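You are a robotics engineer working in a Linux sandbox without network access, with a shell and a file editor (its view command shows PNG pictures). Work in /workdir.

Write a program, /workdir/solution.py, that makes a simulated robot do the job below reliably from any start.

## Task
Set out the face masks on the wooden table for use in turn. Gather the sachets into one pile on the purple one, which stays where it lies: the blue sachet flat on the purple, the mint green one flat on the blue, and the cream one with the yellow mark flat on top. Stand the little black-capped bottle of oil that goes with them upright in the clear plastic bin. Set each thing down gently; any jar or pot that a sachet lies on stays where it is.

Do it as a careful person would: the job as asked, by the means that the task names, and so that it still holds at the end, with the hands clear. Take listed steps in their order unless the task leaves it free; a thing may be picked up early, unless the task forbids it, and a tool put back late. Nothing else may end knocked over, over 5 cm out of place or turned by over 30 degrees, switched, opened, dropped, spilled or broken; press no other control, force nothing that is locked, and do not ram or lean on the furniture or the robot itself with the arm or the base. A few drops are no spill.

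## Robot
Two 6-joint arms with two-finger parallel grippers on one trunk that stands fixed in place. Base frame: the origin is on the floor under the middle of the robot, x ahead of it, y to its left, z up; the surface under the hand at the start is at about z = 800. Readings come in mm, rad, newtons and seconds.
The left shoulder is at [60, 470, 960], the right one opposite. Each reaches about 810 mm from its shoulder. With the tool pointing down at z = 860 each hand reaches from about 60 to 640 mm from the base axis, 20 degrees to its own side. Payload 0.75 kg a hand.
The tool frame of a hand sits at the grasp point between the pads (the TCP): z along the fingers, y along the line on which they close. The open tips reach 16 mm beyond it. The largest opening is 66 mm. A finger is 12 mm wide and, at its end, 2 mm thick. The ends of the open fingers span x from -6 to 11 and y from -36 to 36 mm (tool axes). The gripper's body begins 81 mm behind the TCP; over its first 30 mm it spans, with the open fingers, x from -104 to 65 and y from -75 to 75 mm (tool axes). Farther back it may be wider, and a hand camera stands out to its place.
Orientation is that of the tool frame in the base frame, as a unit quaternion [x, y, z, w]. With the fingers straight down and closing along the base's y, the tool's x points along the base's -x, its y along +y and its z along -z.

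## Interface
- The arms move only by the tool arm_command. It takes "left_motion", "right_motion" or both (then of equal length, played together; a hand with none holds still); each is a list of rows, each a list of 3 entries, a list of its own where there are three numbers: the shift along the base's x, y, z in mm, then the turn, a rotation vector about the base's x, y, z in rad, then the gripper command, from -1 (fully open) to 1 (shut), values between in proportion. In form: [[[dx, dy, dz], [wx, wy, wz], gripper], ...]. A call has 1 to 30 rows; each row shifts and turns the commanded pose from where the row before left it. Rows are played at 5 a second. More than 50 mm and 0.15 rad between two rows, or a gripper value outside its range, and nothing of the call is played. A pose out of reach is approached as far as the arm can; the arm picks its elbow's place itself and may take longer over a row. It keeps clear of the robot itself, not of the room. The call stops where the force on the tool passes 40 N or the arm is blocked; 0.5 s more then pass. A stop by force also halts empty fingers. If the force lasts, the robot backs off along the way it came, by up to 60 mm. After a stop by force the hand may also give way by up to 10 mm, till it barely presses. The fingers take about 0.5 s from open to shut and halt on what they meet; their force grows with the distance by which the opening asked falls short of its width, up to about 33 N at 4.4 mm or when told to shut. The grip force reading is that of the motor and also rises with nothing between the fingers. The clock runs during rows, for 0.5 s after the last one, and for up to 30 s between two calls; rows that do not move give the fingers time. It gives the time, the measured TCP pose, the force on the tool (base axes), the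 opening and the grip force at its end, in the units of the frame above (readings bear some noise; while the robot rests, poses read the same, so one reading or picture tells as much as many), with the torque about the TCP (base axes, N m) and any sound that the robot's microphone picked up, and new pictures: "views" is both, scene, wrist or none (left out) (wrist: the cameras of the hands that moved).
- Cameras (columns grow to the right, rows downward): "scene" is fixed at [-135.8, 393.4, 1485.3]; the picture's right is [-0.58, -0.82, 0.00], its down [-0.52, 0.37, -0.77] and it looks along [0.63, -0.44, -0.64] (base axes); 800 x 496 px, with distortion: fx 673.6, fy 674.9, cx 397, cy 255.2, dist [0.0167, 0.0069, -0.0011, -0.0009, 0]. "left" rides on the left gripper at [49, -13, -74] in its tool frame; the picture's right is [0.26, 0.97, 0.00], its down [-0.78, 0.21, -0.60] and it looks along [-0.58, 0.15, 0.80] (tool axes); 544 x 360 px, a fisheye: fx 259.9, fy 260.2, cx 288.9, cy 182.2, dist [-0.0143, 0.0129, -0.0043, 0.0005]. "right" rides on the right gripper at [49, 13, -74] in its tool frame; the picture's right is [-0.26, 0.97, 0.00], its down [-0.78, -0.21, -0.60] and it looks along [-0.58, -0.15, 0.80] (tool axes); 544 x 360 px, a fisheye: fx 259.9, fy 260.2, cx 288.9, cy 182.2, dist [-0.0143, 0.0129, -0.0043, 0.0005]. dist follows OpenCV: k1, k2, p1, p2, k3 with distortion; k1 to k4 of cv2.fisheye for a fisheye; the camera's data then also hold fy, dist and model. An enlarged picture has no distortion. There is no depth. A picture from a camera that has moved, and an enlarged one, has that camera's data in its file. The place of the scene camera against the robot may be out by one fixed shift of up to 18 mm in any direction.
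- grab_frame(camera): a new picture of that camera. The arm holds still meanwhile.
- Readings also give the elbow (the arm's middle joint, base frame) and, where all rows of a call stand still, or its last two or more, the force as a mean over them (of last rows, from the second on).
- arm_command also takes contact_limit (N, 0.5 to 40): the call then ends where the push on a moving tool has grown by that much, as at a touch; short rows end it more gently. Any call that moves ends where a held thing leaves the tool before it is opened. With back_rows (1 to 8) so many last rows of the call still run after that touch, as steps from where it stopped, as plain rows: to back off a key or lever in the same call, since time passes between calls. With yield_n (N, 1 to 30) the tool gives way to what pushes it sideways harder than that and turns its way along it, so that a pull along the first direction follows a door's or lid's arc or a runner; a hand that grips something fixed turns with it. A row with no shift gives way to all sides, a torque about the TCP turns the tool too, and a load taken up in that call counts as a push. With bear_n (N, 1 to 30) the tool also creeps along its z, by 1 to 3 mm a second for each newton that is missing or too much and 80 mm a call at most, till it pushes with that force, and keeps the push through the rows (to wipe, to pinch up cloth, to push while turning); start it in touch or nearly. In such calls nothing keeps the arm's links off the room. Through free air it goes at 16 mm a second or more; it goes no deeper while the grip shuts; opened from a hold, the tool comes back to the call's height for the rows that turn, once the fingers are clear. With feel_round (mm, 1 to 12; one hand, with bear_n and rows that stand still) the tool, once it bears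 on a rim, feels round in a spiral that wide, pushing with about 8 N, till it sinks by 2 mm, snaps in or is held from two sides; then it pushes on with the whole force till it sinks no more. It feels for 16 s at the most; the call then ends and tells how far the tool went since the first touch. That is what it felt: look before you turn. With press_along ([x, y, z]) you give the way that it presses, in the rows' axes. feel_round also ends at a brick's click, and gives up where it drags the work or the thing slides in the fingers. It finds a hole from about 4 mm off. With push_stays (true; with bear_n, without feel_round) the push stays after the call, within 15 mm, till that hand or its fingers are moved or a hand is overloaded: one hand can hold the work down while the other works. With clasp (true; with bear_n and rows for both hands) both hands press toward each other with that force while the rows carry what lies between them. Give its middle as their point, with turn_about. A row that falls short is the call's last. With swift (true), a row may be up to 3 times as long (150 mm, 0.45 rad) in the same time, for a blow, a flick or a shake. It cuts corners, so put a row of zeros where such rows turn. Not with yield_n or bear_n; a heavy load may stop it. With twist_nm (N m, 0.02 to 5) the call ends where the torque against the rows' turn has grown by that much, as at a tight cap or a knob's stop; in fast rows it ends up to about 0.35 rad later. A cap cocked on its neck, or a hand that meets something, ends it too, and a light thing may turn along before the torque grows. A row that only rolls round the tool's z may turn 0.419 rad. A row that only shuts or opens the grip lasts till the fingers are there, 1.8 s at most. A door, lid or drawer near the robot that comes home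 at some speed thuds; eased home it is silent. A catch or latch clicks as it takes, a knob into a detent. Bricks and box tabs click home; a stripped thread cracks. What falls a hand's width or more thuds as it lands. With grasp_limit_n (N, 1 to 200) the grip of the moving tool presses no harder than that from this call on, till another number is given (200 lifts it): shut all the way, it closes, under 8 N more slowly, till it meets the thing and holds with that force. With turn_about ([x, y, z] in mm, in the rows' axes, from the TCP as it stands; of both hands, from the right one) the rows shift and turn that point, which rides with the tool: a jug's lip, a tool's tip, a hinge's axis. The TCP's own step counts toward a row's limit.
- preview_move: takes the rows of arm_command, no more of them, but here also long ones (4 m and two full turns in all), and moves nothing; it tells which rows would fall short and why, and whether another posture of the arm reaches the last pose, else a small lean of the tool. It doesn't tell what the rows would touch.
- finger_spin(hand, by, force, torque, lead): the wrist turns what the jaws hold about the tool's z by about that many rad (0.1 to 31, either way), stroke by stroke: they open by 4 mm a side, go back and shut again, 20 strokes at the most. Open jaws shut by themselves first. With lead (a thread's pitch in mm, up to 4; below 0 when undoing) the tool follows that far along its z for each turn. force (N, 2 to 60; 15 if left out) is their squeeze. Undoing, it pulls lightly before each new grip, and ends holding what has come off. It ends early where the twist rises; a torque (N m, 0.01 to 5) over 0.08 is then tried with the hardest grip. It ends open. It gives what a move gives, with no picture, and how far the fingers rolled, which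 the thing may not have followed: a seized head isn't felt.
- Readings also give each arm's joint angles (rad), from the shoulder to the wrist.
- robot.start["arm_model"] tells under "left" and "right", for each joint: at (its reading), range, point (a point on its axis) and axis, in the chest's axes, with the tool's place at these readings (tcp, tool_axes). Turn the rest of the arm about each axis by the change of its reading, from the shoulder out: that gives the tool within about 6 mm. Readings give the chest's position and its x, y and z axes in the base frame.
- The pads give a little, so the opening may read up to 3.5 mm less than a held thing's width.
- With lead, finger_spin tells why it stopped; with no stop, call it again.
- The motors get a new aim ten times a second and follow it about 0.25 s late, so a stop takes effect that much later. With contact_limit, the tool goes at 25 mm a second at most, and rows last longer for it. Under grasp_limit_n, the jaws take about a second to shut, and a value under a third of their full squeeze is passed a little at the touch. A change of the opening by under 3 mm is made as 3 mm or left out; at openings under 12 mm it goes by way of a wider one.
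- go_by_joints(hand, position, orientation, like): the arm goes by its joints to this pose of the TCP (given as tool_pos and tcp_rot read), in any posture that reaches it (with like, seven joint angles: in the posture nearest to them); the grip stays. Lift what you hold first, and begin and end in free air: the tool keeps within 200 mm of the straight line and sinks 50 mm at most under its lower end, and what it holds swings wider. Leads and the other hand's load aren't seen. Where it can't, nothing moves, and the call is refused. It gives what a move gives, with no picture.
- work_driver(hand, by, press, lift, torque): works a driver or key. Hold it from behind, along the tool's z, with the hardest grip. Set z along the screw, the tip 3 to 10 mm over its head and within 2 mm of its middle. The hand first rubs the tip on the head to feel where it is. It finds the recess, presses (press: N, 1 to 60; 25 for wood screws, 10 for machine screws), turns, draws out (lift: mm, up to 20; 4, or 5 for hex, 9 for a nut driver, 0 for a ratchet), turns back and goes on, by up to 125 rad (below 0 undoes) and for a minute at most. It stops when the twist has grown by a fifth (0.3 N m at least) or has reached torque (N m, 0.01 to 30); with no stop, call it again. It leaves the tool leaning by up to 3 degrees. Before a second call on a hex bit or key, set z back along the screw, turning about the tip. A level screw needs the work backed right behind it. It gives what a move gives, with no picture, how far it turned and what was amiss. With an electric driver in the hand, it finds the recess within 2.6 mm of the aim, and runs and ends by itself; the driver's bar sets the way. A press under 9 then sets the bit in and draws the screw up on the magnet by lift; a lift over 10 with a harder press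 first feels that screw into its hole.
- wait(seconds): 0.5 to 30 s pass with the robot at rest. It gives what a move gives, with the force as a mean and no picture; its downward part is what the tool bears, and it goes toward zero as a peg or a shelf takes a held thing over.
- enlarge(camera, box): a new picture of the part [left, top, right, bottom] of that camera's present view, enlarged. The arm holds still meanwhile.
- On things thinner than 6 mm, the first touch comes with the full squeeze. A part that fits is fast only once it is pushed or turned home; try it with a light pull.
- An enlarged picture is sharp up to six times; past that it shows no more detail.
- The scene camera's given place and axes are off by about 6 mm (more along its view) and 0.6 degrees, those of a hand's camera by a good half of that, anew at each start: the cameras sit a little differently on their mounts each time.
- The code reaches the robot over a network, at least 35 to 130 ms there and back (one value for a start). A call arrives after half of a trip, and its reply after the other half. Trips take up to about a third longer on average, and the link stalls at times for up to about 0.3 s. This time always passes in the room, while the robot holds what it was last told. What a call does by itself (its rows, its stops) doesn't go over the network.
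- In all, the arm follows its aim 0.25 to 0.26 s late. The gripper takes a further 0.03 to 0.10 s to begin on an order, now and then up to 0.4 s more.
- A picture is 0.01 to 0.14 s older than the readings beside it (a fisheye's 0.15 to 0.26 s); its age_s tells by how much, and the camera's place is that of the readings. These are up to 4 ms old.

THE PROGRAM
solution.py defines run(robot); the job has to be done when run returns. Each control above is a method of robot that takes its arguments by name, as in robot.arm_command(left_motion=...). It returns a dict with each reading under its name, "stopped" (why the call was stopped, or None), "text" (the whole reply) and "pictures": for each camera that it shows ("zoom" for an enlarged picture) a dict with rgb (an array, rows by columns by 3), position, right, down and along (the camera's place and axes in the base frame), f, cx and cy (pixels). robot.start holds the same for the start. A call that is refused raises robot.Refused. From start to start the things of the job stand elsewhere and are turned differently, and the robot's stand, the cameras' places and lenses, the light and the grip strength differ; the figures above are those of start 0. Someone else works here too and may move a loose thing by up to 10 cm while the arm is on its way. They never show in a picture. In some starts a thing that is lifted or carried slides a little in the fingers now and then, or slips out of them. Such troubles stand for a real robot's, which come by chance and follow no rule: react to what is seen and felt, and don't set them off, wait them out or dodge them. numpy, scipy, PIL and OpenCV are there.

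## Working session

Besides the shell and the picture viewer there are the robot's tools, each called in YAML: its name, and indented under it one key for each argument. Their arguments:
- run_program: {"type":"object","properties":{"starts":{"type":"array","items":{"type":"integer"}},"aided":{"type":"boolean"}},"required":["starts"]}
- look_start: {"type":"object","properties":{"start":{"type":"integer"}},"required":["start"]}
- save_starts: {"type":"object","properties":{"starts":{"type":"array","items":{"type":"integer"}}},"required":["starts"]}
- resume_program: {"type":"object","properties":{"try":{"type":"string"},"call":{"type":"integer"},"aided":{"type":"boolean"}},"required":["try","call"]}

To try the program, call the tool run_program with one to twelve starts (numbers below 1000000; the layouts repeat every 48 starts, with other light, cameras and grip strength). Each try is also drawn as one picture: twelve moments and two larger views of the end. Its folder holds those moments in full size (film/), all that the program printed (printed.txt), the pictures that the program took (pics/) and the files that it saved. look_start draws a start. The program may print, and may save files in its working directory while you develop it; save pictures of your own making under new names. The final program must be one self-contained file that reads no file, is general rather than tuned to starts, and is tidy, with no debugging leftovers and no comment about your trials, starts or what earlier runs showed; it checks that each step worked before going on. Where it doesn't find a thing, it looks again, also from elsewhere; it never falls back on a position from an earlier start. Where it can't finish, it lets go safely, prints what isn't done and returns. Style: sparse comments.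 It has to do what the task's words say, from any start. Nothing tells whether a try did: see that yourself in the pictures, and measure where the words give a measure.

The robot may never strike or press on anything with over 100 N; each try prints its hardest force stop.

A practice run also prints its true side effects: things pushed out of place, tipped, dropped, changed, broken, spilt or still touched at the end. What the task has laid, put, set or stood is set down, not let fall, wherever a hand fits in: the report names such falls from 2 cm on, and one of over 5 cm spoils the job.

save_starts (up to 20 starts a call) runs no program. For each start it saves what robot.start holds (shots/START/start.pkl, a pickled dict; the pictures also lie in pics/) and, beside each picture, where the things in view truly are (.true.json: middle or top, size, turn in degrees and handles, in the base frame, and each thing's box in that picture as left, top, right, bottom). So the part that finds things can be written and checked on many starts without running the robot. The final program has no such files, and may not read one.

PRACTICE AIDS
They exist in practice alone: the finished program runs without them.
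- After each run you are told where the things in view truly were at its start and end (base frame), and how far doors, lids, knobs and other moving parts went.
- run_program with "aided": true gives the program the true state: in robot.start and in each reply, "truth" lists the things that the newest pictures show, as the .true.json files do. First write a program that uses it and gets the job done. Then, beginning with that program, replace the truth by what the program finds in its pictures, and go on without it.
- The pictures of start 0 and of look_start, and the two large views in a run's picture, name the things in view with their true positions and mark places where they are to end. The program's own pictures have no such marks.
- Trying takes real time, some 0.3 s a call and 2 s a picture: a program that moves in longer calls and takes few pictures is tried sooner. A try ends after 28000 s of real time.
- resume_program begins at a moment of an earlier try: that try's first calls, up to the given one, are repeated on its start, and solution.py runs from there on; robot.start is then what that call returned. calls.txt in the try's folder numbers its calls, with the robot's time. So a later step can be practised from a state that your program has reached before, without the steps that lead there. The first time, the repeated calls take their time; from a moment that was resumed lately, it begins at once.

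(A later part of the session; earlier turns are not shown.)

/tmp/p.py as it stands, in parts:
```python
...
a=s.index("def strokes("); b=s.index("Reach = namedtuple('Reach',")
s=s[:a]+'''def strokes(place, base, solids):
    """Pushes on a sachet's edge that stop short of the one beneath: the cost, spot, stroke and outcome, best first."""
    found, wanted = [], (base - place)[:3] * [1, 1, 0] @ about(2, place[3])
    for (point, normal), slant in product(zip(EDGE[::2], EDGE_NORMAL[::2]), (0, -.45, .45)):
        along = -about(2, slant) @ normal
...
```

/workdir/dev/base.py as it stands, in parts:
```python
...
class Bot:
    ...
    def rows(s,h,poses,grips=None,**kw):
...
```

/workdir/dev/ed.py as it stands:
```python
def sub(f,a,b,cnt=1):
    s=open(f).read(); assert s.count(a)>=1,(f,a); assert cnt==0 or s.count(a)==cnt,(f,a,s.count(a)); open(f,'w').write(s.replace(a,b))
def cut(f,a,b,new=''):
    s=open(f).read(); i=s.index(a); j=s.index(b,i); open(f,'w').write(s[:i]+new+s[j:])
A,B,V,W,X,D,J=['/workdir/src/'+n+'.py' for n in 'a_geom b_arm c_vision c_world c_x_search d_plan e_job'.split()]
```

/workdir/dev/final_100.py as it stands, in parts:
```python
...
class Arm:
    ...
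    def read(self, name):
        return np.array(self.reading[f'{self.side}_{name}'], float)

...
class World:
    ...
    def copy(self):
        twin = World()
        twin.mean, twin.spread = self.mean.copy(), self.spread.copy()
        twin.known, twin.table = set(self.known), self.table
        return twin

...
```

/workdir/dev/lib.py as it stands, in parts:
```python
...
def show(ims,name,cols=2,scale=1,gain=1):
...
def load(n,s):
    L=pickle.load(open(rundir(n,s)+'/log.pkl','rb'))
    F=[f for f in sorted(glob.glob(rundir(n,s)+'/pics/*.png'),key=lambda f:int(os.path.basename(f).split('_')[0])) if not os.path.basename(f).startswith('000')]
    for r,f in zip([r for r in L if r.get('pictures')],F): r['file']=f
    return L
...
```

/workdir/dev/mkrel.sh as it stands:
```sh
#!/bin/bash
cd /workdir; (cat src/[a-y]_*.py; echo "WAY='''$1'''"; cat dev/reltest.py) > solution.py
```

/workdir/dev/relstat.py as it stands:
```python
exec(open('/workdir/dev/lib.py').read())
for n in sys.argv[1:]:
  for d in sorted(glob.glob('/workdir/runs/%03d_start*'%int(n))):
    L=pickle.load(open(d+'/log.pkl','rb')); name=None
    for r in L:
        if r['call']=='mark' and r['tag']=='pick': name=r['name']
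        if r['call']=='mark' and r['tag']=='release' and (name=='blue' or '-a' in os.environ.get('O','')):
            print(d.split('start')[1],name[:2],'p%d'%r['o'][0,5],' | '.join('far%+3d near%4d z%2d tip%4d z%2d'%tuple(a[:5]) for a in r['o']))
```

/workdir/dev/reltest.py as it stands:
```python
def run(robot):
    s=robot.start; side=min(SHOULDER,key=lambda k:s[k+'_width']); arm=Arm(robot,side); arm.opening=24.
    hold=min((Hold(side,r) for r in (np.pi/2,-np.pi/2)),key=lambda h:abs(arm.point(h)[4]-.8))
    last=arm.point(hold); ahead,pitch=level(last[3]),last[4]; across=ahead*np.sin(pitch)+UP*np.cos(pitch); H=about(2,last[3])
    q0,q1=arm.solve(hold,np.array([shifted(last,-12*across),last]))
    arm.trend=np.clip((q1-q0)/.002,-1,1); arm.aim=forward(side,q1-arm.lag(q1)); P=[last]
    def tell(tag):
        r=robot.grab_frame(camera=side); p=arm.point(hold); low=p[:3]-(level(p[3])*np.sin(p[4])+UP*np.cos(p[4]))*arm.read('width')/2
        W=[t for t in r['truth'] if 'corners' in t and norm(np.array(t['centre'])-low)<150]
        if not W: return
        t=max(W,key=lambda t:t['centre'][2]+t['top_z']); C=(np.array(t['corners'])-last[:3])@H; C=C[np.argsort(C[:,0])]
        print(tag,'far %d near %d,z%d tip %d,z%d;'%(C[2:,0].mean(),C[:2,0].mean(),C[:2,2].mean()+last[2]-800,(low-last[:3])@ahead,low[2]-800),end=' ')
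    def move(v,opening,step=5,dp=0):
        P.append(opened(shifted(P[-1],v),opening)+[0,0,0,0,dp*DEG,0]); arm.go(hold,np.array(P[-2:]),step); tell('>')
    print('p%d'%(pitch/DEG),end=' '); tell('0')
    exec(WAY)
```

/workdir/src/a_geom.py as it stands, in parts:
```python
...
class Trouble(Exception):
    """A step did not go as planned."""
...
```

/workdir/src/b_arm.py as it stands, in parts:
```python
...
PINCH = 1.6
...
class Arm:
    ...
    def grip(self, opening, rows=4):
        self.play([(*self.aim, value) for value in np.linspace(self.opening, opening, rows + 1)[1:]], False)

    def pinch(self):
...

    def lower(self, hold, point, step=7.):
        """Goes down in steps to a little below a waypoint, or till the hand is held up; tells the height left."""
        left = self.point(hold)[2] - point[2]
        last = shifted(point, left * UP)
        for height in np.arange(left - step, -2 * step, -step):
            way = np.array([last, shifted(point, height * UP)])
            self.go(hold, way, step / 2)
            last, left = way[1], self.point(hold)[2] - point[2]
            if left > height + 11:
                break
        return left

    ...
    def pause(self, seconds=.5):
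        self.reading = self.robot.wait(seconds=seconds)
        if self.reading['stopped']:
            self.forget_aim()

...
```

View /workdir/view/a.png

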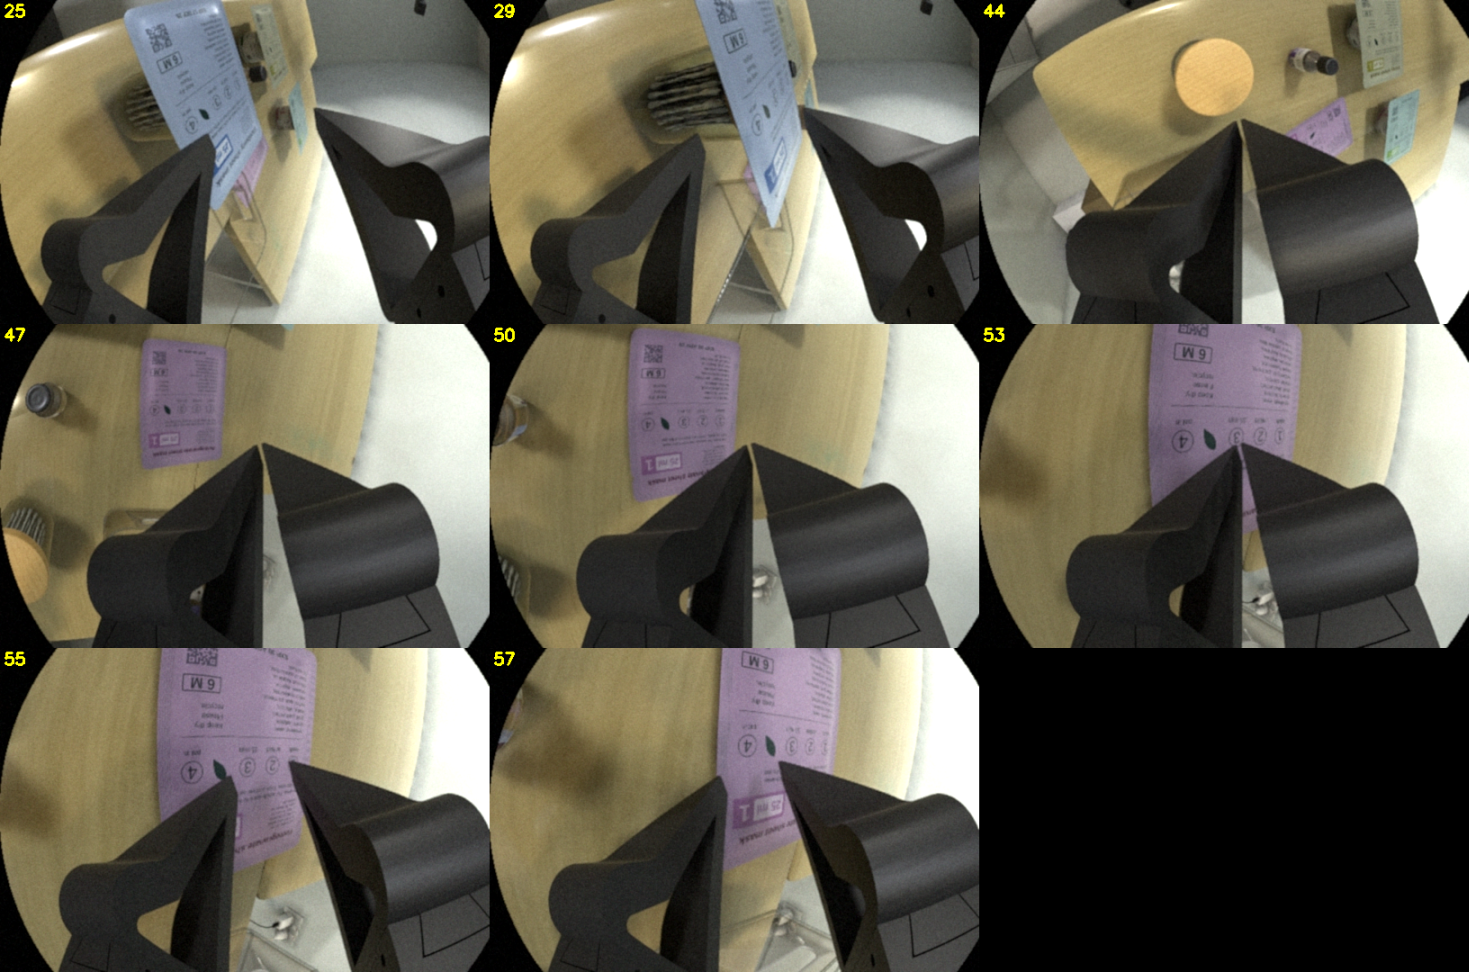

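```bash
cd /workdir && cat > solution.py <<'E'
def run(robot):
    s=robot.start
    r=robot.grab_frame(camera='right')
    print(s['right_width'],s['right_finger_force'],[(t['centre'],t.get('corners')) for t in r['truth'] if 'sachet' in t['name'] and t['centre'][1]<-20])
    robot.enlarge(camera='scene',box=[300,120,560,300])
E
```

```text
(no output)
```

resume_program:
  try: "118_start337"
  call: 35
  aided: true

```text
start 337: the program ran to its end; ended at 71 s after 2 calls; force stops 0; side effects: mask blueberry is still touched; picture: runs/119_start337/film.png
truly, at the start (base frame, mm): oil dropper bottle middle [400.0, 49.0, 840.0], turned -90.0 degrees; clear organiser bin top [535.0, -164.0, 803.0], turned 178.0 degrees; face mask sachet middle [370.0, -91.0, 897.0], turned -90.0 degrees; face mask sachet middle [559.0, 69.0, 802.0], turned -168.0 degrees; face mask sachet middle [580.0, 259.0, 855.0], turned -90.0 degrees; face mask sachet middle [380.0, 189.0, 855.0], turned -90.0 degrees; cotton bud pot middle [370.0, -91.0, 847.0], turned -90.0 degrees; lid middle [400.0, 49.0, 874.0], turned -90.0 degrees; clay mask jar middle [380.0, 189.0, 825.0], turned -90.0 degrees; clear organiser bin middle [535.0, -164.0, 837.0], turned 178.0 degrees
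truly, at the end (base frame, mm): oil dropper bottle middle [400.0, 49.0, 840.0], turned -90.0 degrees; clear organiser bin top [535.0, -164.0, 803.0], turned 178.0 degrees; face mask sachet middle [361.0, -89.0, 901.0]; face mask sachet middle [559.0, 69.0, 802.0], turned -168.0 degrees; face mask sachet middle [580.0, 259.0, 855.0], turned -90.0 degrees; face mask sachet middle [380.0, 189.0, 855.0], turned -90.0 degrees; cotton bud pot middle [370.0, -91.0, 847.0], turned -90.0 degrees; clear organiser bin middle [535.0, -164.0, 837.0], turned 178.0 degrees; lid middle [400.0, 49.0, 874.0], turned -90.0 degrees; lid middle [380.0, 189.0, 848.0], turned -90.0 degrees; clay mask jar middle [380.0, 189.0, 825.0], turned -90.0 degrees
0.9 30.7 [([361.0, -89.0, 902.0], [[447.0, -130.0, 909.0], [426.0, -24.0, 876.0], [274.0, -51.0, 885.0], [296.0, -157.0, 919.0]])]
```

resume_program:
  try: "118_start337"
  call: 36
  aided: true

```text
start 337: the program ran to its end; ended at 73 s after 2 calls; force stops 0; side effects: mask blueberry is still touched; picture: runs/120_start337/film.png
truly, at the start (base frame, mm): oil dropper bottle middle [400.0, 49.0, 840.0], turned -90.0 degrees; clear organiser bin top [535.0, -164.0, 803.0], turned 178.0 degrees; face mask sachet middle [370.0, -91.0, 897.0], turned -90.0 degrees; face mask sachet middle [559.0, 69.0, 802.0], turned -168.0 degrees; face mask sachet middle [580.0, 259.0, 855.0], turned -90.0 degrees; face mask sachet middle [380.0, 189.0, 855.0], turned -90.0 degrees; cotton bud pot middle [370.0, -91.0, 847.0], turned -90.0 degrees; lid middle [400.0, 49.0, 874.0], turned -90.0 degrees; clay mask jar middle [380.0, 189.0, 825.0], turned -90.0 degrees; clear organiser bin middle [535.0, -164.0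, 837.0], turned 178.0 degrees
truly, at the end (base frame, mm): oil dropper bottle middle [400.0, 49.0, 840.0], turned -90.0 degrees; clear organiser bin top [535.0, -164.0, 803.0], turned 178.0 degrees; face mask sachet middle [347.0, -106.0, 904.0]; face mask sachet middle [559.0, 69.0, 802.0], turned -168.0 degrees; face mask sachet middle [580.0, 259.0, 855.0], turned -90.0 degrees; face mask sachet middle [380.0, 189.0, 855.0], turned -90.0 degrees; cotton bud pot middle [370.0, -91.0, 847.0], turned -90.0 degrees; clear organiser bin middle [535.0, -164.0, 837.0], turned 178.0 degrees; lid middle [400.0, 49.0, 874.0], turned -90.0 degrees; lid middle [380.0, 189.0, 848.0], turned -90.0 degrees; clay mask jar middle [380.0, 189.0, 825.0], turned -90.0 degrees
2.7 0.1 [([347.0, -105.0, 905.0], [[441.0, -122.0, 907.0], [392.0, -21.0, 891.0], [252.0, -89.0, 903.0], [301.0, -188.0, 922.0]])]
```

resume_program:
  try: "118_start337"
  call: 37
  aided: true

```text
start 337: the program ran to its end; ended at 76 s after 2 calls; force stops 0; side effects: mask blueberry is still touched; picture: runs/121_start337/film.png
truly, at the start (base frame, mm): oil dropper bottle middle [400.0, 49.0, 840.0], turned -90.0 degrees; clear organiser bin top [535.0, -164.0, 803.0], turned 178.0 degrees; face mask sachet middle [370.0, -91.0, 897.0], turned -90.0 degrees; face mask sachet middle [559.0, 69.0, 802.0], turned -168.0 degrees; face mask sachet middle [580.0, 259.0, 855.0], turned -90.0 degrees; face mask sachet middle [380.0, 189.0, 855.0], turned -90.0 degrees; cotton bud pot middle [370.0, -91.0, 847.0], turned -90.0 degrees; lid middle [400.0, 49.0, 874.0], turned -90.0 degrees; clay mask jar middle [380.0, 189.0, 825.0], turned -90.0 degrees; clear organiser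 bin middle [535.0, -164.0, 837.0], turned 178.0 degrees
truly, at the end (base frame, mm): oil dropper bottle middle [400.0, 49.0, 840.0], turned -90.0 degrees; clear organiser bin top [535.0, -164.0, 803.0], turned 178.0 degrees; face mask sachet middle [343.0, -107.0, 890.0]; face mask sachet middle [559.0, 69.0, 802.0], turned -168.0 degrees; face mask sachet middle [580.0, 259.0, 855.0], turned -90.0 degrees; face mask sachet middle [380.0, 189.0, 855.0], turned -90.0 degrees; cotton bud pot middle [370.0, -91.0, 847.0], turned -90.0 degrees; clear organiser bin middle [535.0, -164.0, 837.0], turned 178.0 degrees; lid middle [400.0, 49.0, 874.0], turned -90.0 degrees; lid middle [380.0, 189.0, 848.0], turned -90.0 degrees; clay mask jar middle [380.0, 189.0, 825.0], turned -90.0 degrees
46.0 0.1 [([343.0, -107.0, 890.0], [[437.0, -120.0, 899.0], [384.0, -20.0, 897.0], [251.0, -93.0, 869.0], [304.0, -192.0, 871.0]])]
```

```bash
cd /workdir && cp dev/final_100.py solution.py; python - <<'E'
exec(open('/workdir/dev/lib.py').read())
ims=[]
for k in ('right','zoom'):
  for r in (119,120,121):
    f=glob.glob('runs/%d_start337/pics/*%s.png'%(r,k))[0]; im=cv2.imread(f)[:,:,::-1].astype(float); im=np.clip(im*105/im.mean(),0,255).astype(np.uint8).copy()
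    ims.append(cv2.resize(im,(544,360)))
show(ims,'a',cols=3,scale=.9)
E
```

```text
(no output)
```

View /workdir/view/a.png

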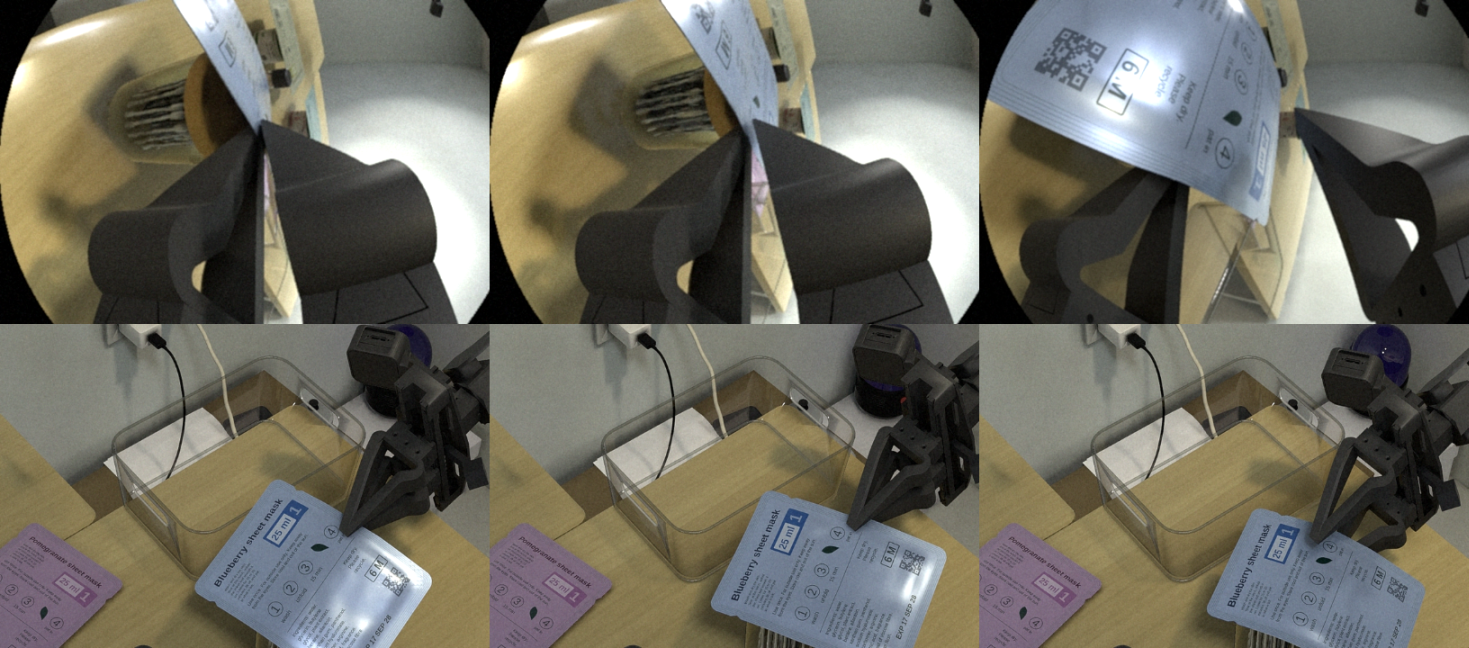

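```bash
cd /workdir && cat dev/limit.py dev/soft.py | head -50; cat > dev/pinchstat.py <<'E'
import glob,pickle,sys,collections,numpy as np
P=1-1.6/33; C=collections.Counter(); EX=collections.defaultdict(list)
for f in sorted(glob.glob('runs/*_start*/log.pkl')):
    n=int(f[5:8])
    if n<int(sys.argv[1]): continue
    try: L=pickle.load(open(f,'rb'))
    except Exception: continue
    seq=None; name=None
    for i,r in enumerate(L):
        if r['call']=='mark':
            if r['tag']=='pick': name=r['name'][:2]; k=0; draw=r['grasp'][-1]>0
            continue
        if r['call']=='arm_command':
            sd=[k for k in ('left','right') if k+'_motion' in r['kw']][0]; rows=r['kw'][sd+'_motion']
            if len(rows)==1 and not any(abs(np.array(rows[0][0]))>1e-6) and (abs(rows[0][2]-P)<1e-6 or seq is not None):
                seq=(seq or [])+[(r[sd+'_width'],r[sd+'_finger_force'])]; continue
        if r['call']=='wait' and seq:
            seq.append((r[sd+'_width'],r[sd+'_finger_force'])); nx=[q for q in L[i+1:] if q['call']=='arm_command'][:1]
            after=(nx[0][sd+'_width'],nx[0][sd+'_finger_force']) if nx else (0,0)
            key=(name,'first' if draw and k==0 else 'second' if draw else 'only',''.join('H' if a[1]>10 else 'o' if a[0]>6 else '.' for a in seq)+'|'+('H' if after[1]>10 else '.')); k+=1
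            C[key]+=1; EX[key].append((f[5:-8],seq,after))
        seq=None
for k in sorted(C,key=str): print(k,C[k],EX[k][-1] if 'H' in k[2] else np.median([e[1][-1] for e in EX[k]],0))
E
python dev/pinchstat.py 58
```

```text
PINCH=0.001
LIM=iter([3,2,4]*9)
def pinch(self):
    self.reading=self.robot.arm_command(**{self.side+'_motion':[[[0,0,0],[0,0,0],1.]]},grasp_limit_n=3); self.opening=PINCH; self.pause(1.)
Arm.pinch=pinch

def measure(job,arm,hold,grasp,name,tag=''):
    TAP.grab_frame(camera=arm.side); pt=arm.point(hold); P=job.T0; tip=pt[:3]-job.dT
    W=[t for t in TAP.truth if 'sachet' in t['name'] and 'centre' in t and norm(np.array(t['centre'])-tip)<110 and ('corners' in t or t['centre'][2]>830)]
    if not W: print('?',end=' '); return
    t=min(W,key=lambda t:norm(np.array(t['centre'])-tip)); H=about(2,pt[3]); c=np.array(t['centre'])-tip; lat=H[:,1]; u=c-lat*(c@lat); u/=norm(u)
    if 'corners' in t:
        C=np.array(t['corners'],float); e=max([C[1]-C[0]+C[2]-C[3],C[2]-C[1]+C[3]-C[0]],key=norm); n=np.cross(C[1]-C[0],C[2]-C[1]); n/=norm(n); u=np.cross(lat,n); u*=np.sign(u@c)
    else: e=level(np.radians(t['yaw']+90)); u=H[:,0]
    tw=wrap(np.arctan2(e@lat,e@u)+grasp.angle,np.pi)/DEG
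    print('%s%d/%d/%d^%d'%(tag,round(tw),round(np.hypot(c@u,c@lat)-spans(grasp.angle)[1]),round(c@lat),round(np.arctan2(-u[2],u@H[:,0])/DEG-pt[4]/DEG)),end=' ')


GAP=[0.]
GAPS={'blue':1.6,'mint':0.6,'cream':1.1}
_play=Arm.play
def play(self,aims,openings,**k):
    _play(self,aims,[max(o,GAP[0]) for o in openings],**k)
    if self.opening==GAP[0]: self.opening=0
Arm.play=play
def pick(self, name, grasp):
    def way(): return grasp_way(grasp, self.world[name])
    arm, hold = self.begin(grasp.hold, way()[0]), grasp.hold
    GAP[0]=GAPS[name]
    for step in range(3):
        self.look(arm, watch=name, doubtful=True)
        if step==1:
            P=self.world[name]; t=min([t for t in TAP.truth if 'sachet' in t['name'] and 'centre' in t],key=lambda t:norm(np.array(t['centre'])-P[:3])); self.T0=np.array(t['centre']); self.dT=P[:3]-self.T0
        arm.go(hold, way()[step:step + 2], 12 if step < 2 else 8, exact=step > 0)
    W=way(); place=self.world[name]
    self.stands.setdefault(name, stand_under(place)); self.forget(name)
    arm.go(hold, W[3:6], 4)
    arm.grip(0,1); arm.pause(); print('w%.1f/%d'%(arm.read('width'),arm.read('finger_force')),end=' ')
    lift=W[5:]; self.load, lift[0, 5] = grasp, 0
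    measure(self,arm,hold,grasp,name)
    arm.go(hold, lift); measure(self,arm,hold,grasp,name)
Job.pick=pick
_lay=Job.lay
def lay(self,name,l):
    g=self.load; hi=lay_way(g,l,self.pile(len(self.piled)))[0][0]; arm=self.convey(hi); measure(self,arm,g.hold,g,name)
    for i in range(1):
        b=within_reach(g.hold,hi+[-50,50,0,0,0,0]); arm.go(g.hold,[hi,b,hi],20); measure(self,arm,g.hold,g,name,'T')
    for i in range(1):
        b=within_reach(g.hold,np.r_[hi[:4],75*DEG,0]); arm.go(g.hold,[hi,b,hi],20); measure(self,arm,g.hold,g,name,'P')
('bl', 'first', '..|.') 73 [1.8 1.2]
('bl', 'first', '..|H') 1 ('099_start591', [(2.1, 2.9), (2.1, 2.5)], (3.1, 15.6))
('bl', 'first', 'Ho..|.') 3 ('099_start589', [(1.2, 28.8), (8.2, 0.1), (1.9, 0.6), (1.9, 0.9)], (1.9, 0.9))
('bl', 'first', 'Ho.H|.') 1 ('118_start337', [(0.9, 31.5), (8.0, 0.0), (2.5, 2.8), (0.9, 31.1)], (2.7, 0.2))
('bl', 'only', '..|.') 21 [1.8 1.3]
('bl', 'only', 'Ho..|.') 4 ('118_start647', [(1.1, 24.8), (8.8, 0.0), (2.0, 0.5), (2.0, 0.9)], (2.0, 1.5))
('bl', 'second', '..|.') 75 [1.8 1.3]
('bl', 'second', '.H|.') 1 ('097_start620', [(2.4, 0.9), (1.1, 32.5)], (1.5, 1.4))
('bl', 'second', 'Ho..|.') 2 ('109_start540', [(0.7, 27.9), (8.1, 0.2), (1.9, 1.4), (1.9, 1.6)], (1.9, 1.6))
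('cr', 'first', '..|.') 79 [1.7 1.2]
('cr', 'first', '.H|H') 1 ('070_start528', [(2.1, 0.6), (0.9, 25.1)], (0.8, 25.0))
('cr', 'first', 'Ho..|.') 3 ('109_start585', [(1.1, 27.8), (8.6, 0.9), (1.8, 1.6), (1.8, 1.5)], (1.8, 0.8))
('cr', 'first', 'HoHo..|.') 1 ('060_start327', [(0.8, 33.3), (7.7, 0.0), (1.3, 33.5), (8.3, 0.0), (2.0, 3.2), (2.0, 2.6)], (2.0, 2.9))
('cr', 'second', '..|.') 81 [1.8 1.2]
('cr', 'second', '.H|H') 1 ('061_start405', [(2.5, 1.2), (1.1, 28.1)], (1.4, 27.3))
('cr', 'second', 'Ho..|.') 2 ('088_start539', [(1.0, 26.4), (8.2, 0.1), (2.0, 1.4), (2.0, 0.6)], (2.0, 1.2))
('mi', 'first', '..|.') 83 [1.9 1.1]
('mi', 'first', 'Ho..|.') 1 ('059_start430', [(1.1, 25.2), (8.0, 0.4), (1.9, 1.1), (1.9, 0.7)], (1.9, 0.7))
('mi', 'second', '..|.') 81 [1.9 1.2]
('mi', 'second', 'Ho..|.') 3 ('118_start581', [(1.1, 15.1), (7.7, 0.2), (2.0, 0.8), (2.0, 0.9)], (2.0, 0.6))
```

```bash
cd /workdir && python - <<'E'
exec(open('/workdir/dev/ed.py').read())
cut(B,'    def pinch(self):','    def lower(','''    def pinch(self):
        """Shuts on a sachet, and anew if the full squeeze has set in."""
        for tries_left in range(3, -1, -1):
            self.grip(PINCH, 1)
            if self.read('finger_force') < 10:
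                self.pause()
            if self.read('finger_force') < 10 or not tries_left:
                break
            self.grip(8, 1)
        if self.read('width') > PINCH + 2:
            raise Trouble('the fingers have not closed on the sachet')

''')
E
O=-a python dev/relstat.py 118 | awk '{ if ($0 ~ /\| far ?(-|\+0)[0-9 ]*near[^|]*$/) print }'; for r in 118_start377 118_start629 118_start327 118_start548; do python - $r <<'E'
import sys,pickle
L=pickle.load(open('/workdir/runs/%s/log.pkl'%sys.argv[1],'rb')); out=[]
for r in L:
    if r['call']=='arm_command':
        for k,rows in r['kw'].items():
            if k.endswith('motion') and abs(rows[-1][2]-(1-24/33))<1e-6 and rows[0][2]>.5: out.append(r['n'])
print(sys.argv[1],out)
E
done; dev/mkrel.sh "[move(-4*ahead-1.3*UP,24) for _ in range(12)]"; sed -i "s/exec(WAY)/exec(WAY,{**globals(),**locals()})/; s/print(tag,'far %d near %d,z%d tip %d,z%d;'%(.*/print('%d %d\/%d %d\/%d;'%(C[2:,0].mean(),C[:2,0].mean(),C[:2,2].mean()+last[2]-800,(low-last[:3])@ahead,low[2]-800),end=' ')/" dev/reltest.py; dev/mkrel.sh "[move(-4*ahead-1.3*UP,24) for _ in range(12)]"
```

```text
327 bl p47 far +0 near -22 z47 tip   0 z33 | far +7 near -19 z45 tip   0 z35 | far -6 near -39 z19 tip -35 z26
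377 bl p47 far +0 near -25 z49 tip  -1 z33 | far +6 near -22 z45 tip   0 z35 | far -6 near -43 z17 tip -37 z21
540 bl p47 far +0 near -23 z51 tip  -1 z33 | far +5 near -20 z49 tip   0 z34 | far +0 near -35 z12 tip -35 z16
548 mi p57 far +0 near -15 z59 tip   0 z38 | far +9 near -10 z54 tip   0 z39 | far -2 near -33 z15 tip -37 z21
548 cr p57 far +0 near -17 z63 tip   0 z43 | far +6 near -14 z59 tip   0 z43 | far +0 near -33 z13 tip -36 z27
585 mi p37 far +0 near -13 z48 tip   0 z39 | far +0 near -14 z47 tip   0 z36 | far +0 near -23 z11 tip -35 z20
628 bl p47 far +0 near -19 z50 tip  -1 z33 | far +9 near -11 z47 tip   0 z35 | far -2 near -33 z12 tip -37 z17
629 bl p46 far +0 near -26 z53 tip   0 z34 | far +7 near -21 z50 tip   1 z37 | far +0 near -39 z17 tip -36 z21
118_start377 [55, 100, 138]
118_start629 [53, 93, 133]
118_start327 [69, 112, 150]
118_start548 [57, 101, 139]
```

resume_program:
  try: "118_start377"
  call: 55
  aided: true

```text
start 377: the program ran to its end; ended at 114 s after 25 calls; force stops 0; side effects: none; picture: runs/122_start377/film.png
truly, at the start (base frame, mm): oil dropper bottle middle [383.0, -60.0, 840.0], turned -90.0 degrees; clear organiser bin top [526.0, -259.0, 803.0], turned -158.0 degrees; face mask sachet middle [353.0, -200.0, 897.0], turned -90.0 degrees; face mask sachet middle [586.0, -9.0, 802.0], turned -142.0 degrees; face mask sachet middle [563.0, 150.0, 855.0], turned -90.0 degrees; face mask sachet middle [363.0, 80.0, 855.0], turned -90.0 degrees; lid middle [383.0, -60.0, 874.0], turned -90.0 degrees; cotton bud pot middle [353.0, -200.0, 847.0], turned -90.0 degrees; clay mask jar middle [363.0, 80.0, 825.0], turned -90.0 degrees; clear organiser bin middle [526.0, -259.0, 837.0],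 turned -158.0 degrees
truly, at the end (base frame, mm): oil dropper bottle middle [383.0, -60.0, 840.0], turned -90.0 degrees; face mask sachet middle [578.0, -14.0, 807.0]; face mask sachet middle [586.0, -9.0, 802.0], turned -142.0 degrees; face mask sachet middle [563.0, 150.0, 855.0], turned -90.0 degrees; face mask sachet middle [363.0, 80.0, 855.0], turned -90.0 degrees; lid middle [383.0, -60.0, 874.0], turned -90.0 degrees; clay mask jar middle [363.0, 80.0, 825.0], turned -90.0 degrees; clear organiser bin middle [526.0, -259.0, 837.0], turned -158.0 degrees; face cream jar middle [563.0, 150.0, 825.0], turned -90.0 degrees; cotton bud pot middle [353.0, -200.0, 847.0], turned -90.0 degrees
truly, parts that move: dial turns from 0 (shut) to 355 (open) degrees: 0 at the start, 0 to 0 on the way, 0 at the end
p47 78 -25/45 -8/32; 78 -26/42 -12/28; 79 -27/37 -16/28; 79 -29/34 -20/26; 79 -29/29 -24/25; 79 -30/24 -28/24; 78 -33/21 -32/23; 74 -37/19 -36/22; 70 -40/19 -40/20; 70 -42/7 -43/19; 70 -42/7 -48/17; 70 -42/7 -51/17; 70 -42/7 -55/15;
```

resume_program:
  try: "118_start327"
  call: 69
  aided: true

```text
start 327: the program ran to its end; ended at 146 s after 25 calls; force stops 0; side effects: none; picture: runs/123_start327/film.png
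truly, at the start (base frame, mm): oil dropper bottle middle [348.0, -10.0, 840.0], turned -90.0 degrees; clear organiser bin top [517.0, -160.0, 803.0], turned -95.0 degrees; face mask sachet middle [318.0, -150.0, 897.0], turned -90.0 degrees; face mask sachet middle [556.0, 58.0, 802.0], turned 127.0 degrees; face mask sachet middle [528.0, 200.0, 855.0], turned -90.0 degrees; face mask sachet middle [328.0, 130.0, 855.0], turned -90.0 degrees; clay mask jar middle [328.0, 130.0, 825.0], turned -90.0 degrees; cotton bud pot middle [318.0, -150.0, 847.0], turned -90.0 degrees; lid middle [348.0, -10.0, 874.0], turned -90.0 degrees; face cream jar middle [528.0, 200.0, 825.0], turned -90.0 degrees; clear organiser bin middle [517.0, -160.0, 837.0], turned -95.0 degrees
truly, at the end (base frame, mm): oil dropper bottle middle [348.0, -10.0, 840.0], turned -90.0 degrees; face mask sachet middle [547.0, 57.0, 806.0]; face mask sachet middle [556.0, 58.0, 802.0], turned 127.0 degrees; face mask sachet middle [528.0, 200.0, 855.0], turned -90.0 degrees; face mask sachet middle [328.0, 130.0, 855.0], turned -90.0 degrees; lid middle [348.0, -10.0, 874.0], turned -90.0 degrees; clear organiser bin middle [517.0, -160.0, 837.0], turned -95.0 degrees; clay mask jar middle [328.0, 130.0, 825.0], turned -90.0 degrees; lid middle [528.0, 200.0, 848.0], turned -90.0 degrees; face cream jar middle [528.0, 200.0, 825.0], turned -90.0 degrees; cotton bud pot middle [318.0, -150.0, 847.0], turned -90.0 degrees
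p46 80 -24/45 -8/34; 80 -24/44 -11/35; 80 -25/40 -14/34; 80 -26/36 -19/32; 83 -26/29 -23/31; 84 -28/6 -27/30; 84 -28/6 -31/29; 84 -28/6 -35/28; 84 -28/6 -39/26; 84 -28/6 -43/24; 84 -28/6 -47/23; 84 -28/6 -51/22; 84 -28/6 -55/20;
```

```bash
cd /workdir && cp dev/final_100.py solution.py
```

```text
(no output)
```

```bash
cd /workdir && dev/mkrel.sh "move(-18*UP-3.6*ahead,24); move(-33.4*ahead,24,2.5); move(-15*ahead,24,2.5)"
```

```text
(no output)
```

resume_program:
  try: "118_start377"
  call: 55
  aided: true

```text
start 377: the program ran to its end; ended at 112 s after 7 calls; force stops 0; side effects: none; picture: runs/124_start377/film.png
truly, at the start (base frame, mm): oil dropper bottle middle [383.0, -60.0, 840.0], turned -90.0 degrees; clear organiser bin top [526.0, -259.0, 803.0], turned -158.0 degrees; face mask sachet middle [353.0, -200.0, 897.0], turned -90.0 degrees; face mask sachet middle [586.0, -9.0, 802.0], turned -142.0 degrees; face mask sachet middle [563.0, 150.0, 855.0], turned -90.0 degrees; face mask sachet middle [363.0, 80.0, 855.0], turned -90.0 degrees; lid middle [383.0, -60.0, 874.0], turned -90.0 degrees; cotton bud pot middle [353.0, -200.0, 847.0], turned -90.0 degrees; clay mask jar middle [363.0, 80.0, 825.0], turned -90.0 degrees; clear organiser bin middle [526.0, -259.0, 837.0], turned -158.0 degrees
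truly, at the end (base frame, mm): oil dropper bottle middle [383.0, -60.0, 840.0], turned -90.0 degrees; clear organiser bin top [526.0, -259.0, 803.0], turned -158.0 degrees; face mask sachet middle [588.0, -10.0, 807.0]; face mask sachet middle [586.0, -9.0, 802.0], turned -142.0 degrees; face mask sachet middle [563.0, 150.0, 855.0], turned -90.0 degrees; face mask sachet middle [363.0, 80.0, 855.0], turned -90.0 degrees; lid middle [383.0, -60.0, 874.0], turned -90.0 degrees; clay mask jar middle [363.0, 80.0, 825.0], turned -90.0 degrees; clear organiser bin middle [526.0, -259.0, 837.0], turned -158.0 degrees; face cream jar middle [563.0, 150.0, 825.0], turned -90.0 degrees; cotton bud pot middle [353.0, -200.0, 847.0], turned -90.0 degrees
p47 78 -25/45 -8/32; 81 -28/27 -12/14; 80 -31/8 -45/12; 80 -31/8 -60/12;
```

resume_program:
  try: "118_start327"
  call: 69
  aided: true

```text
start 327: the program ran to its end; ended at 143 s after 7 calls; force stops 0; side effects: mask blueberry is still touched; picture: runs/125_start327/film.png
truly, at the start (base frame, mm): oil dropper bottle middle [348.0, -10.0, 840.0], turned -90.0 degrees; clear organiser bin top [517.0, -160.0, 803.0], turned -95.0 degrees; face mask sachet middle [318.0, -150.0, 897.0], turned -90.0 degrees; face mask sachet middle [556.0, 58.0, 802.0], turned 127.0 degrees; face mask sachet middle [528.0, 200.0, 855.0], turned -90.0 degrees; face mask sachet middle [328.0, 130.0, 855.0], turned -90.0 degrees; clay mask jar middle [328.0, 130.0, 825.0], turned -90.0 degrees; cotton bud pot middle [318.0, -150.0, 847.0], turned -90.0 degrees; lid middle [348.0, -10.0, 874.0], turned -90.0 degrees; face cream jar middle [528.0, 200.0, 825.0], turned -90.0 degrees; clear organiser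 bin middle [517.0, -160.0, 837.0], turned -95.0 degrees
truly, at the end (base frame, mm): clear organiser bin top [517.0, -160.0, 803.0], turned -95.0 degrees; face mask sachet middle [521.0, 39.0, 809.0]; face mask sachet middle [556.0, 58.0, 802.0], turned 127.0 degrees; face mask sachet middle [528.0, 200.0, 855.0], turned -90.0 degrees; face mask sachet middle [328.0, 130.0, 855.0], turned -90.0 degrees; clear organiser bin middle [517.0, -160.0, 837.0], turned -95.0 degrees; clay mask jar middle [328.0, 130.0, 825.0], turned -90.0 degrees; lid middle [528.0, 200.0, 848.0], turned -90.0 degrees; face cream jar middle [528.0, 200.0, 825.0], turned -90.0 degrees; cotton bud pot middle [318.0, -150.0, 847.0], turned -90.0 degrees
p46 80 -24/45 -8/34; 83 -25/27 -11/16; 68 -44/13 -44/18; 53 -59/12 -58/17;
```

```bash
cd /workdir && dev/mkrel.sh "move(-37*ahead-12*UP,24,2.5); move(-15*ahead,24,2.5)"
```

```text
(no output)
```

resume_program:
  try: "118_start377"
  call: 55
  aided: true

```text
start 377: the program ran to its end; ended at 111 s after 5 calls; force stops 0; side effects: none; picture: runs/126_start377/film.png
truly, at the start (base frame, mm): oil dropper bottle middle [383.0, -60.0, 840.0], turned -90.0 degrees; clear organiser bin top [526.0, -259.0, 803.0], turned -158.0 degrees; face mask sachet middle [353.0, -200.0, 897.0], turned -90.0 degrees; face mask sachet middle [586.0, -9.0, 802.0], turned -142.0 degrees; face mask sachet middle [563.0, 150.0, 855.0], turned -90.0 degrees; face mask sachet middle [363.0, 80.0, 855.0], turned -90.0 degrees; lid middle [383.0, -60.0, 874.0], turned -90.0 degrees; cotton bud pot middle [353.0, -200.0, 847.0], turned -90.0 degrees; clay mask jar middle [363.0, 80.0, 825.0], turned -90.0 degrees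; clear organiser bin middle [526.0, -259.0, 837.0], turned -158.0 degrees
truly, at the end (base frame, mm): oil dropper bottle middle [383.0, -60.0, 840.0], turned -90.0 degrees; face mask sachet middle [588.0, -8.0, 807.0]; face mask sachet middle [586.0, -9.0, 802.0], turned -142.0 degrees; face mask sachet middle [563.0, 150.0, 855.0], turned -90.0 degrees; face mask sachet middle [363.0, 80.0, 855.0], turned -90.0 degrees; lid middle [383.0, -60.0, 874.0], turned -90.0 degrees; clay mask jar middle [363.0, 80.0, 825.0], turned -90.0 degrees; clear organiser bin middle [526.0, -259.0, 837.0], turned -158.0 degrees; lid middle [563.0, 150.0, 848.0], turned -90.0 degrees; face cream jar middle [563.0, 150.0, 825.0], turned -90.0 degrees; cotton bud pot middle [353.0, -200.0, 847.0], turned -90.0 degrees
p47 78 -25/45 -8/32; 82 -30/8 -45/18; 82 -30/8 -59/20;
```

```bash
cd /workdir && cp dev/final_100.py solution.py
```

```text
(no output)
```

```bash
cd /workdir && md5sum solution.py dev/final_100.py && diff -ru dev/src_100 src; ls src dev | head -120
```

```text
70427b51a85d732b14bb7c9ff3ac1407  solution.py
70427b51a85d732b14bb7c9ff3ac1407  dev/final_100.py
diff -ru dev/src_100/b_arm.py src/b_arm.py
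--- dev/src_100/b_arm.py	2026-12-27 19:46:45.072254414 +0000
+++ src/b_arm.py	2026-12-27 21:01:02.252939800 +0000
@@ -147,12 +147,14 @@
         self.play([(*self.aim, value) for value in np.linspace(self.opening, opening, rows + 1)[1:]], False)
 
     def pinch(self):
-        self.grip(PINCH, 1)
-        for _ in range(2):
-            if self.read('finger_force') > 10:
-                self.grip(8, 1)
-                self.grip(PINCH, 1)
-        self.pause()
+        """Shuts on a sachet, and anew if the full squeeze has set in."""
+        for tries_left in range(3, -1, -1):
+            self.grip(PINCH, 1)
+            if self.read('finger_force') < 10:
+                self.pause()
+            if self.read('finger_force') < 10 or not tries_left:
+                break
+            self.grip(8, 1)
         if self.read('width') > PINCH + 2:
             raise Trouble('the fingers have not closed on the sachet')
 
diff -ru dev/src_100/d_plan.py src/d_plan.py
--- dev/src_100/d_plan.py	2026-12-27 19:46:45.072223844 +0000
+++ src/d_plan.py	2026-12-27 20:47:15.324267673 +0000
@@ -214,14 +214,20 @@
     return np.array([high, near, *map(at, slopes, shorts)]), np.r_[steepest, steepest, slopes]
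 
 
-def release_way(hold, last):
+def release_way(hold, last, sink=0, drop=12):
     ahead, pitch = level(last[3]), last[4]
     loose = opened(shifted(last, 12 * (ahead * np.sin(pitch) + UP * np.cos(pitch))), 24)
-    drawn = shifted(loose, -ahead * (BITE + 4) - 12 * UP)
-    return np.array([last, loose, drawn, shifted(drawn, UP * 70 - ahead * 15),
+    drawn = shifted(loose, -ahead * (BITE + 4) - drop * UP)
+    return np.array([last, loose, shifted(loose, -sink * (UP + ahead / 5)), drawn, shifted(drawn, UP * 70 - ahead * 15),
                      within_reach(hold, shifted(drawn, UP * 150 - ahead * 20))])
 
 
+def plan_release(hold, last, solids):
+    """The open hand sinks as far as there is room, or the sachet may ride along on the lower finger."""
+    ways = {depths: release_way(hold, last, *depths) for depths in ((0, 12), (17, 12), (22, 12), (22, 17))}
+    return ways[min(ways, key=lambda depths: way_cost(hold, ways[depths], solids) - sum(depths) / 3)]
+
+
 def sheet_points(grasp, way, slopes):
     grid = SHEET @ about(2, grasp.angle) + [spans(grasp.angle)[1], 0, 0]
     rows = refine(np.c_[way[:, :4], slopes], 15, .15)
@@ -251,7 +257,7 @@
 
     def work_out(lay):
         found = []
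-        if np.isfinite(way_cost(grasp.hold, release_way(grasp.hold, lay_way(grasp, lay, pile)[0][-1])[:3], solids)):
+        if np.isfinite(way_cost(grasp.hold, release_way(grasp.hold, lay_way(grasp, lay, pile)[0][-1])[:4], solids)):
             found = cheapest([(slide / 4.5 + 1.5 * (hang < 60 * DEG),
                                partial(arc, lay._replace(hang=hang, slide=slide)))
                               for hang, slide in product({68 * DEG, lay.pitch + DEG}, (0, 20, 45))])
diff -ru dev/src_100/e_job.py src/e_job.py
--- dev/src_100/e_job.py	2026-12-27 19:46:45.072289444 +0000
+++ src/e_job.py	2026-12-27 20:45:54.807743112 +0000
@@ -278,10 +278,10 @@
     def withdraw(self, last):
         """Opens the fingers and draws them out from under the laid sachet."""
         hold, self.load = self.load.hold, None
-        arm, away = self.arms[hold.side], release_way(hold, last)
+        arm, away = self.arms[hold.side], plan_release(hold, last, self.solids())
         arm.go(hold, away[:2], 6)
-        arm.go(hold, away[1:3], 5)
-        arm.go(hold, away[2:], 15)
+        arm.go(hold, away[1:4], 5)
+        arm.go(hold, away[3:], 15)
 
     def lay(self, name, lay, least):
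         def way():
dev:
aid.py
arc.py
arc2.py
arm.py
base.py
bfalse.py
bite.py
bpics.py
bpics2.py
brute.py
brute2.py
bs.npy
bseek.py
bsurvey.py
bsurvey2.py
calls.py
cases.pkl
cases.py
casts.npy
casts.py
deep.py
depthstat.py
e1.py
e2.py
e3.py
e4.py
e5.py
e6.py
ed.py
ends.py
fallen.py
fallen2.py
fallen3.py
final_058.py
final_067.py
final_072.py
final_093.py
final_100.py
fits.py
fitstat.py
fitstat2.py
fitstat3.py
fspan.py
gaps.py
giveup.py
gscore.py
hangs.py
heldpics.py
hook.py
justbottle.py
l1.py
l2.py
lagdata.py
layend.py
laystat.py
ld.py
lib.py
limit.py
lowgrip.py
miss_blue.py
mk.sh
mkrel.sh
nobottle.py
offs.py
only_blue.py
only_bottle.py
only_survey.py
pinchstat.py
pivot.py
plans.py
pp.py
probe.py
rel.py
relstat.py
reltest.py
room0.py
room1.py
room2.py
seefilm.py
seepics.py
shift.py
side.py
soft.py
spy.py
spy_arc.py
spy_bite.py
spy_nudge.py
spy_push.py
spy_rel.py
spy_slide.py
src_015
src_019
src_022
src_030
src_033
src_039
src_047
src_057
src_058
src_067
src_072
src_093
src_100
stages.py
stages_fast.py
stagestat.py
strict.pkl
strict.py
survey_err.py
tb.py
theld.py
tlying.py
top.py
topple.py
topple_bin.py
tp2.py
tplan.py
tplan_pre.py
tpush.py
```

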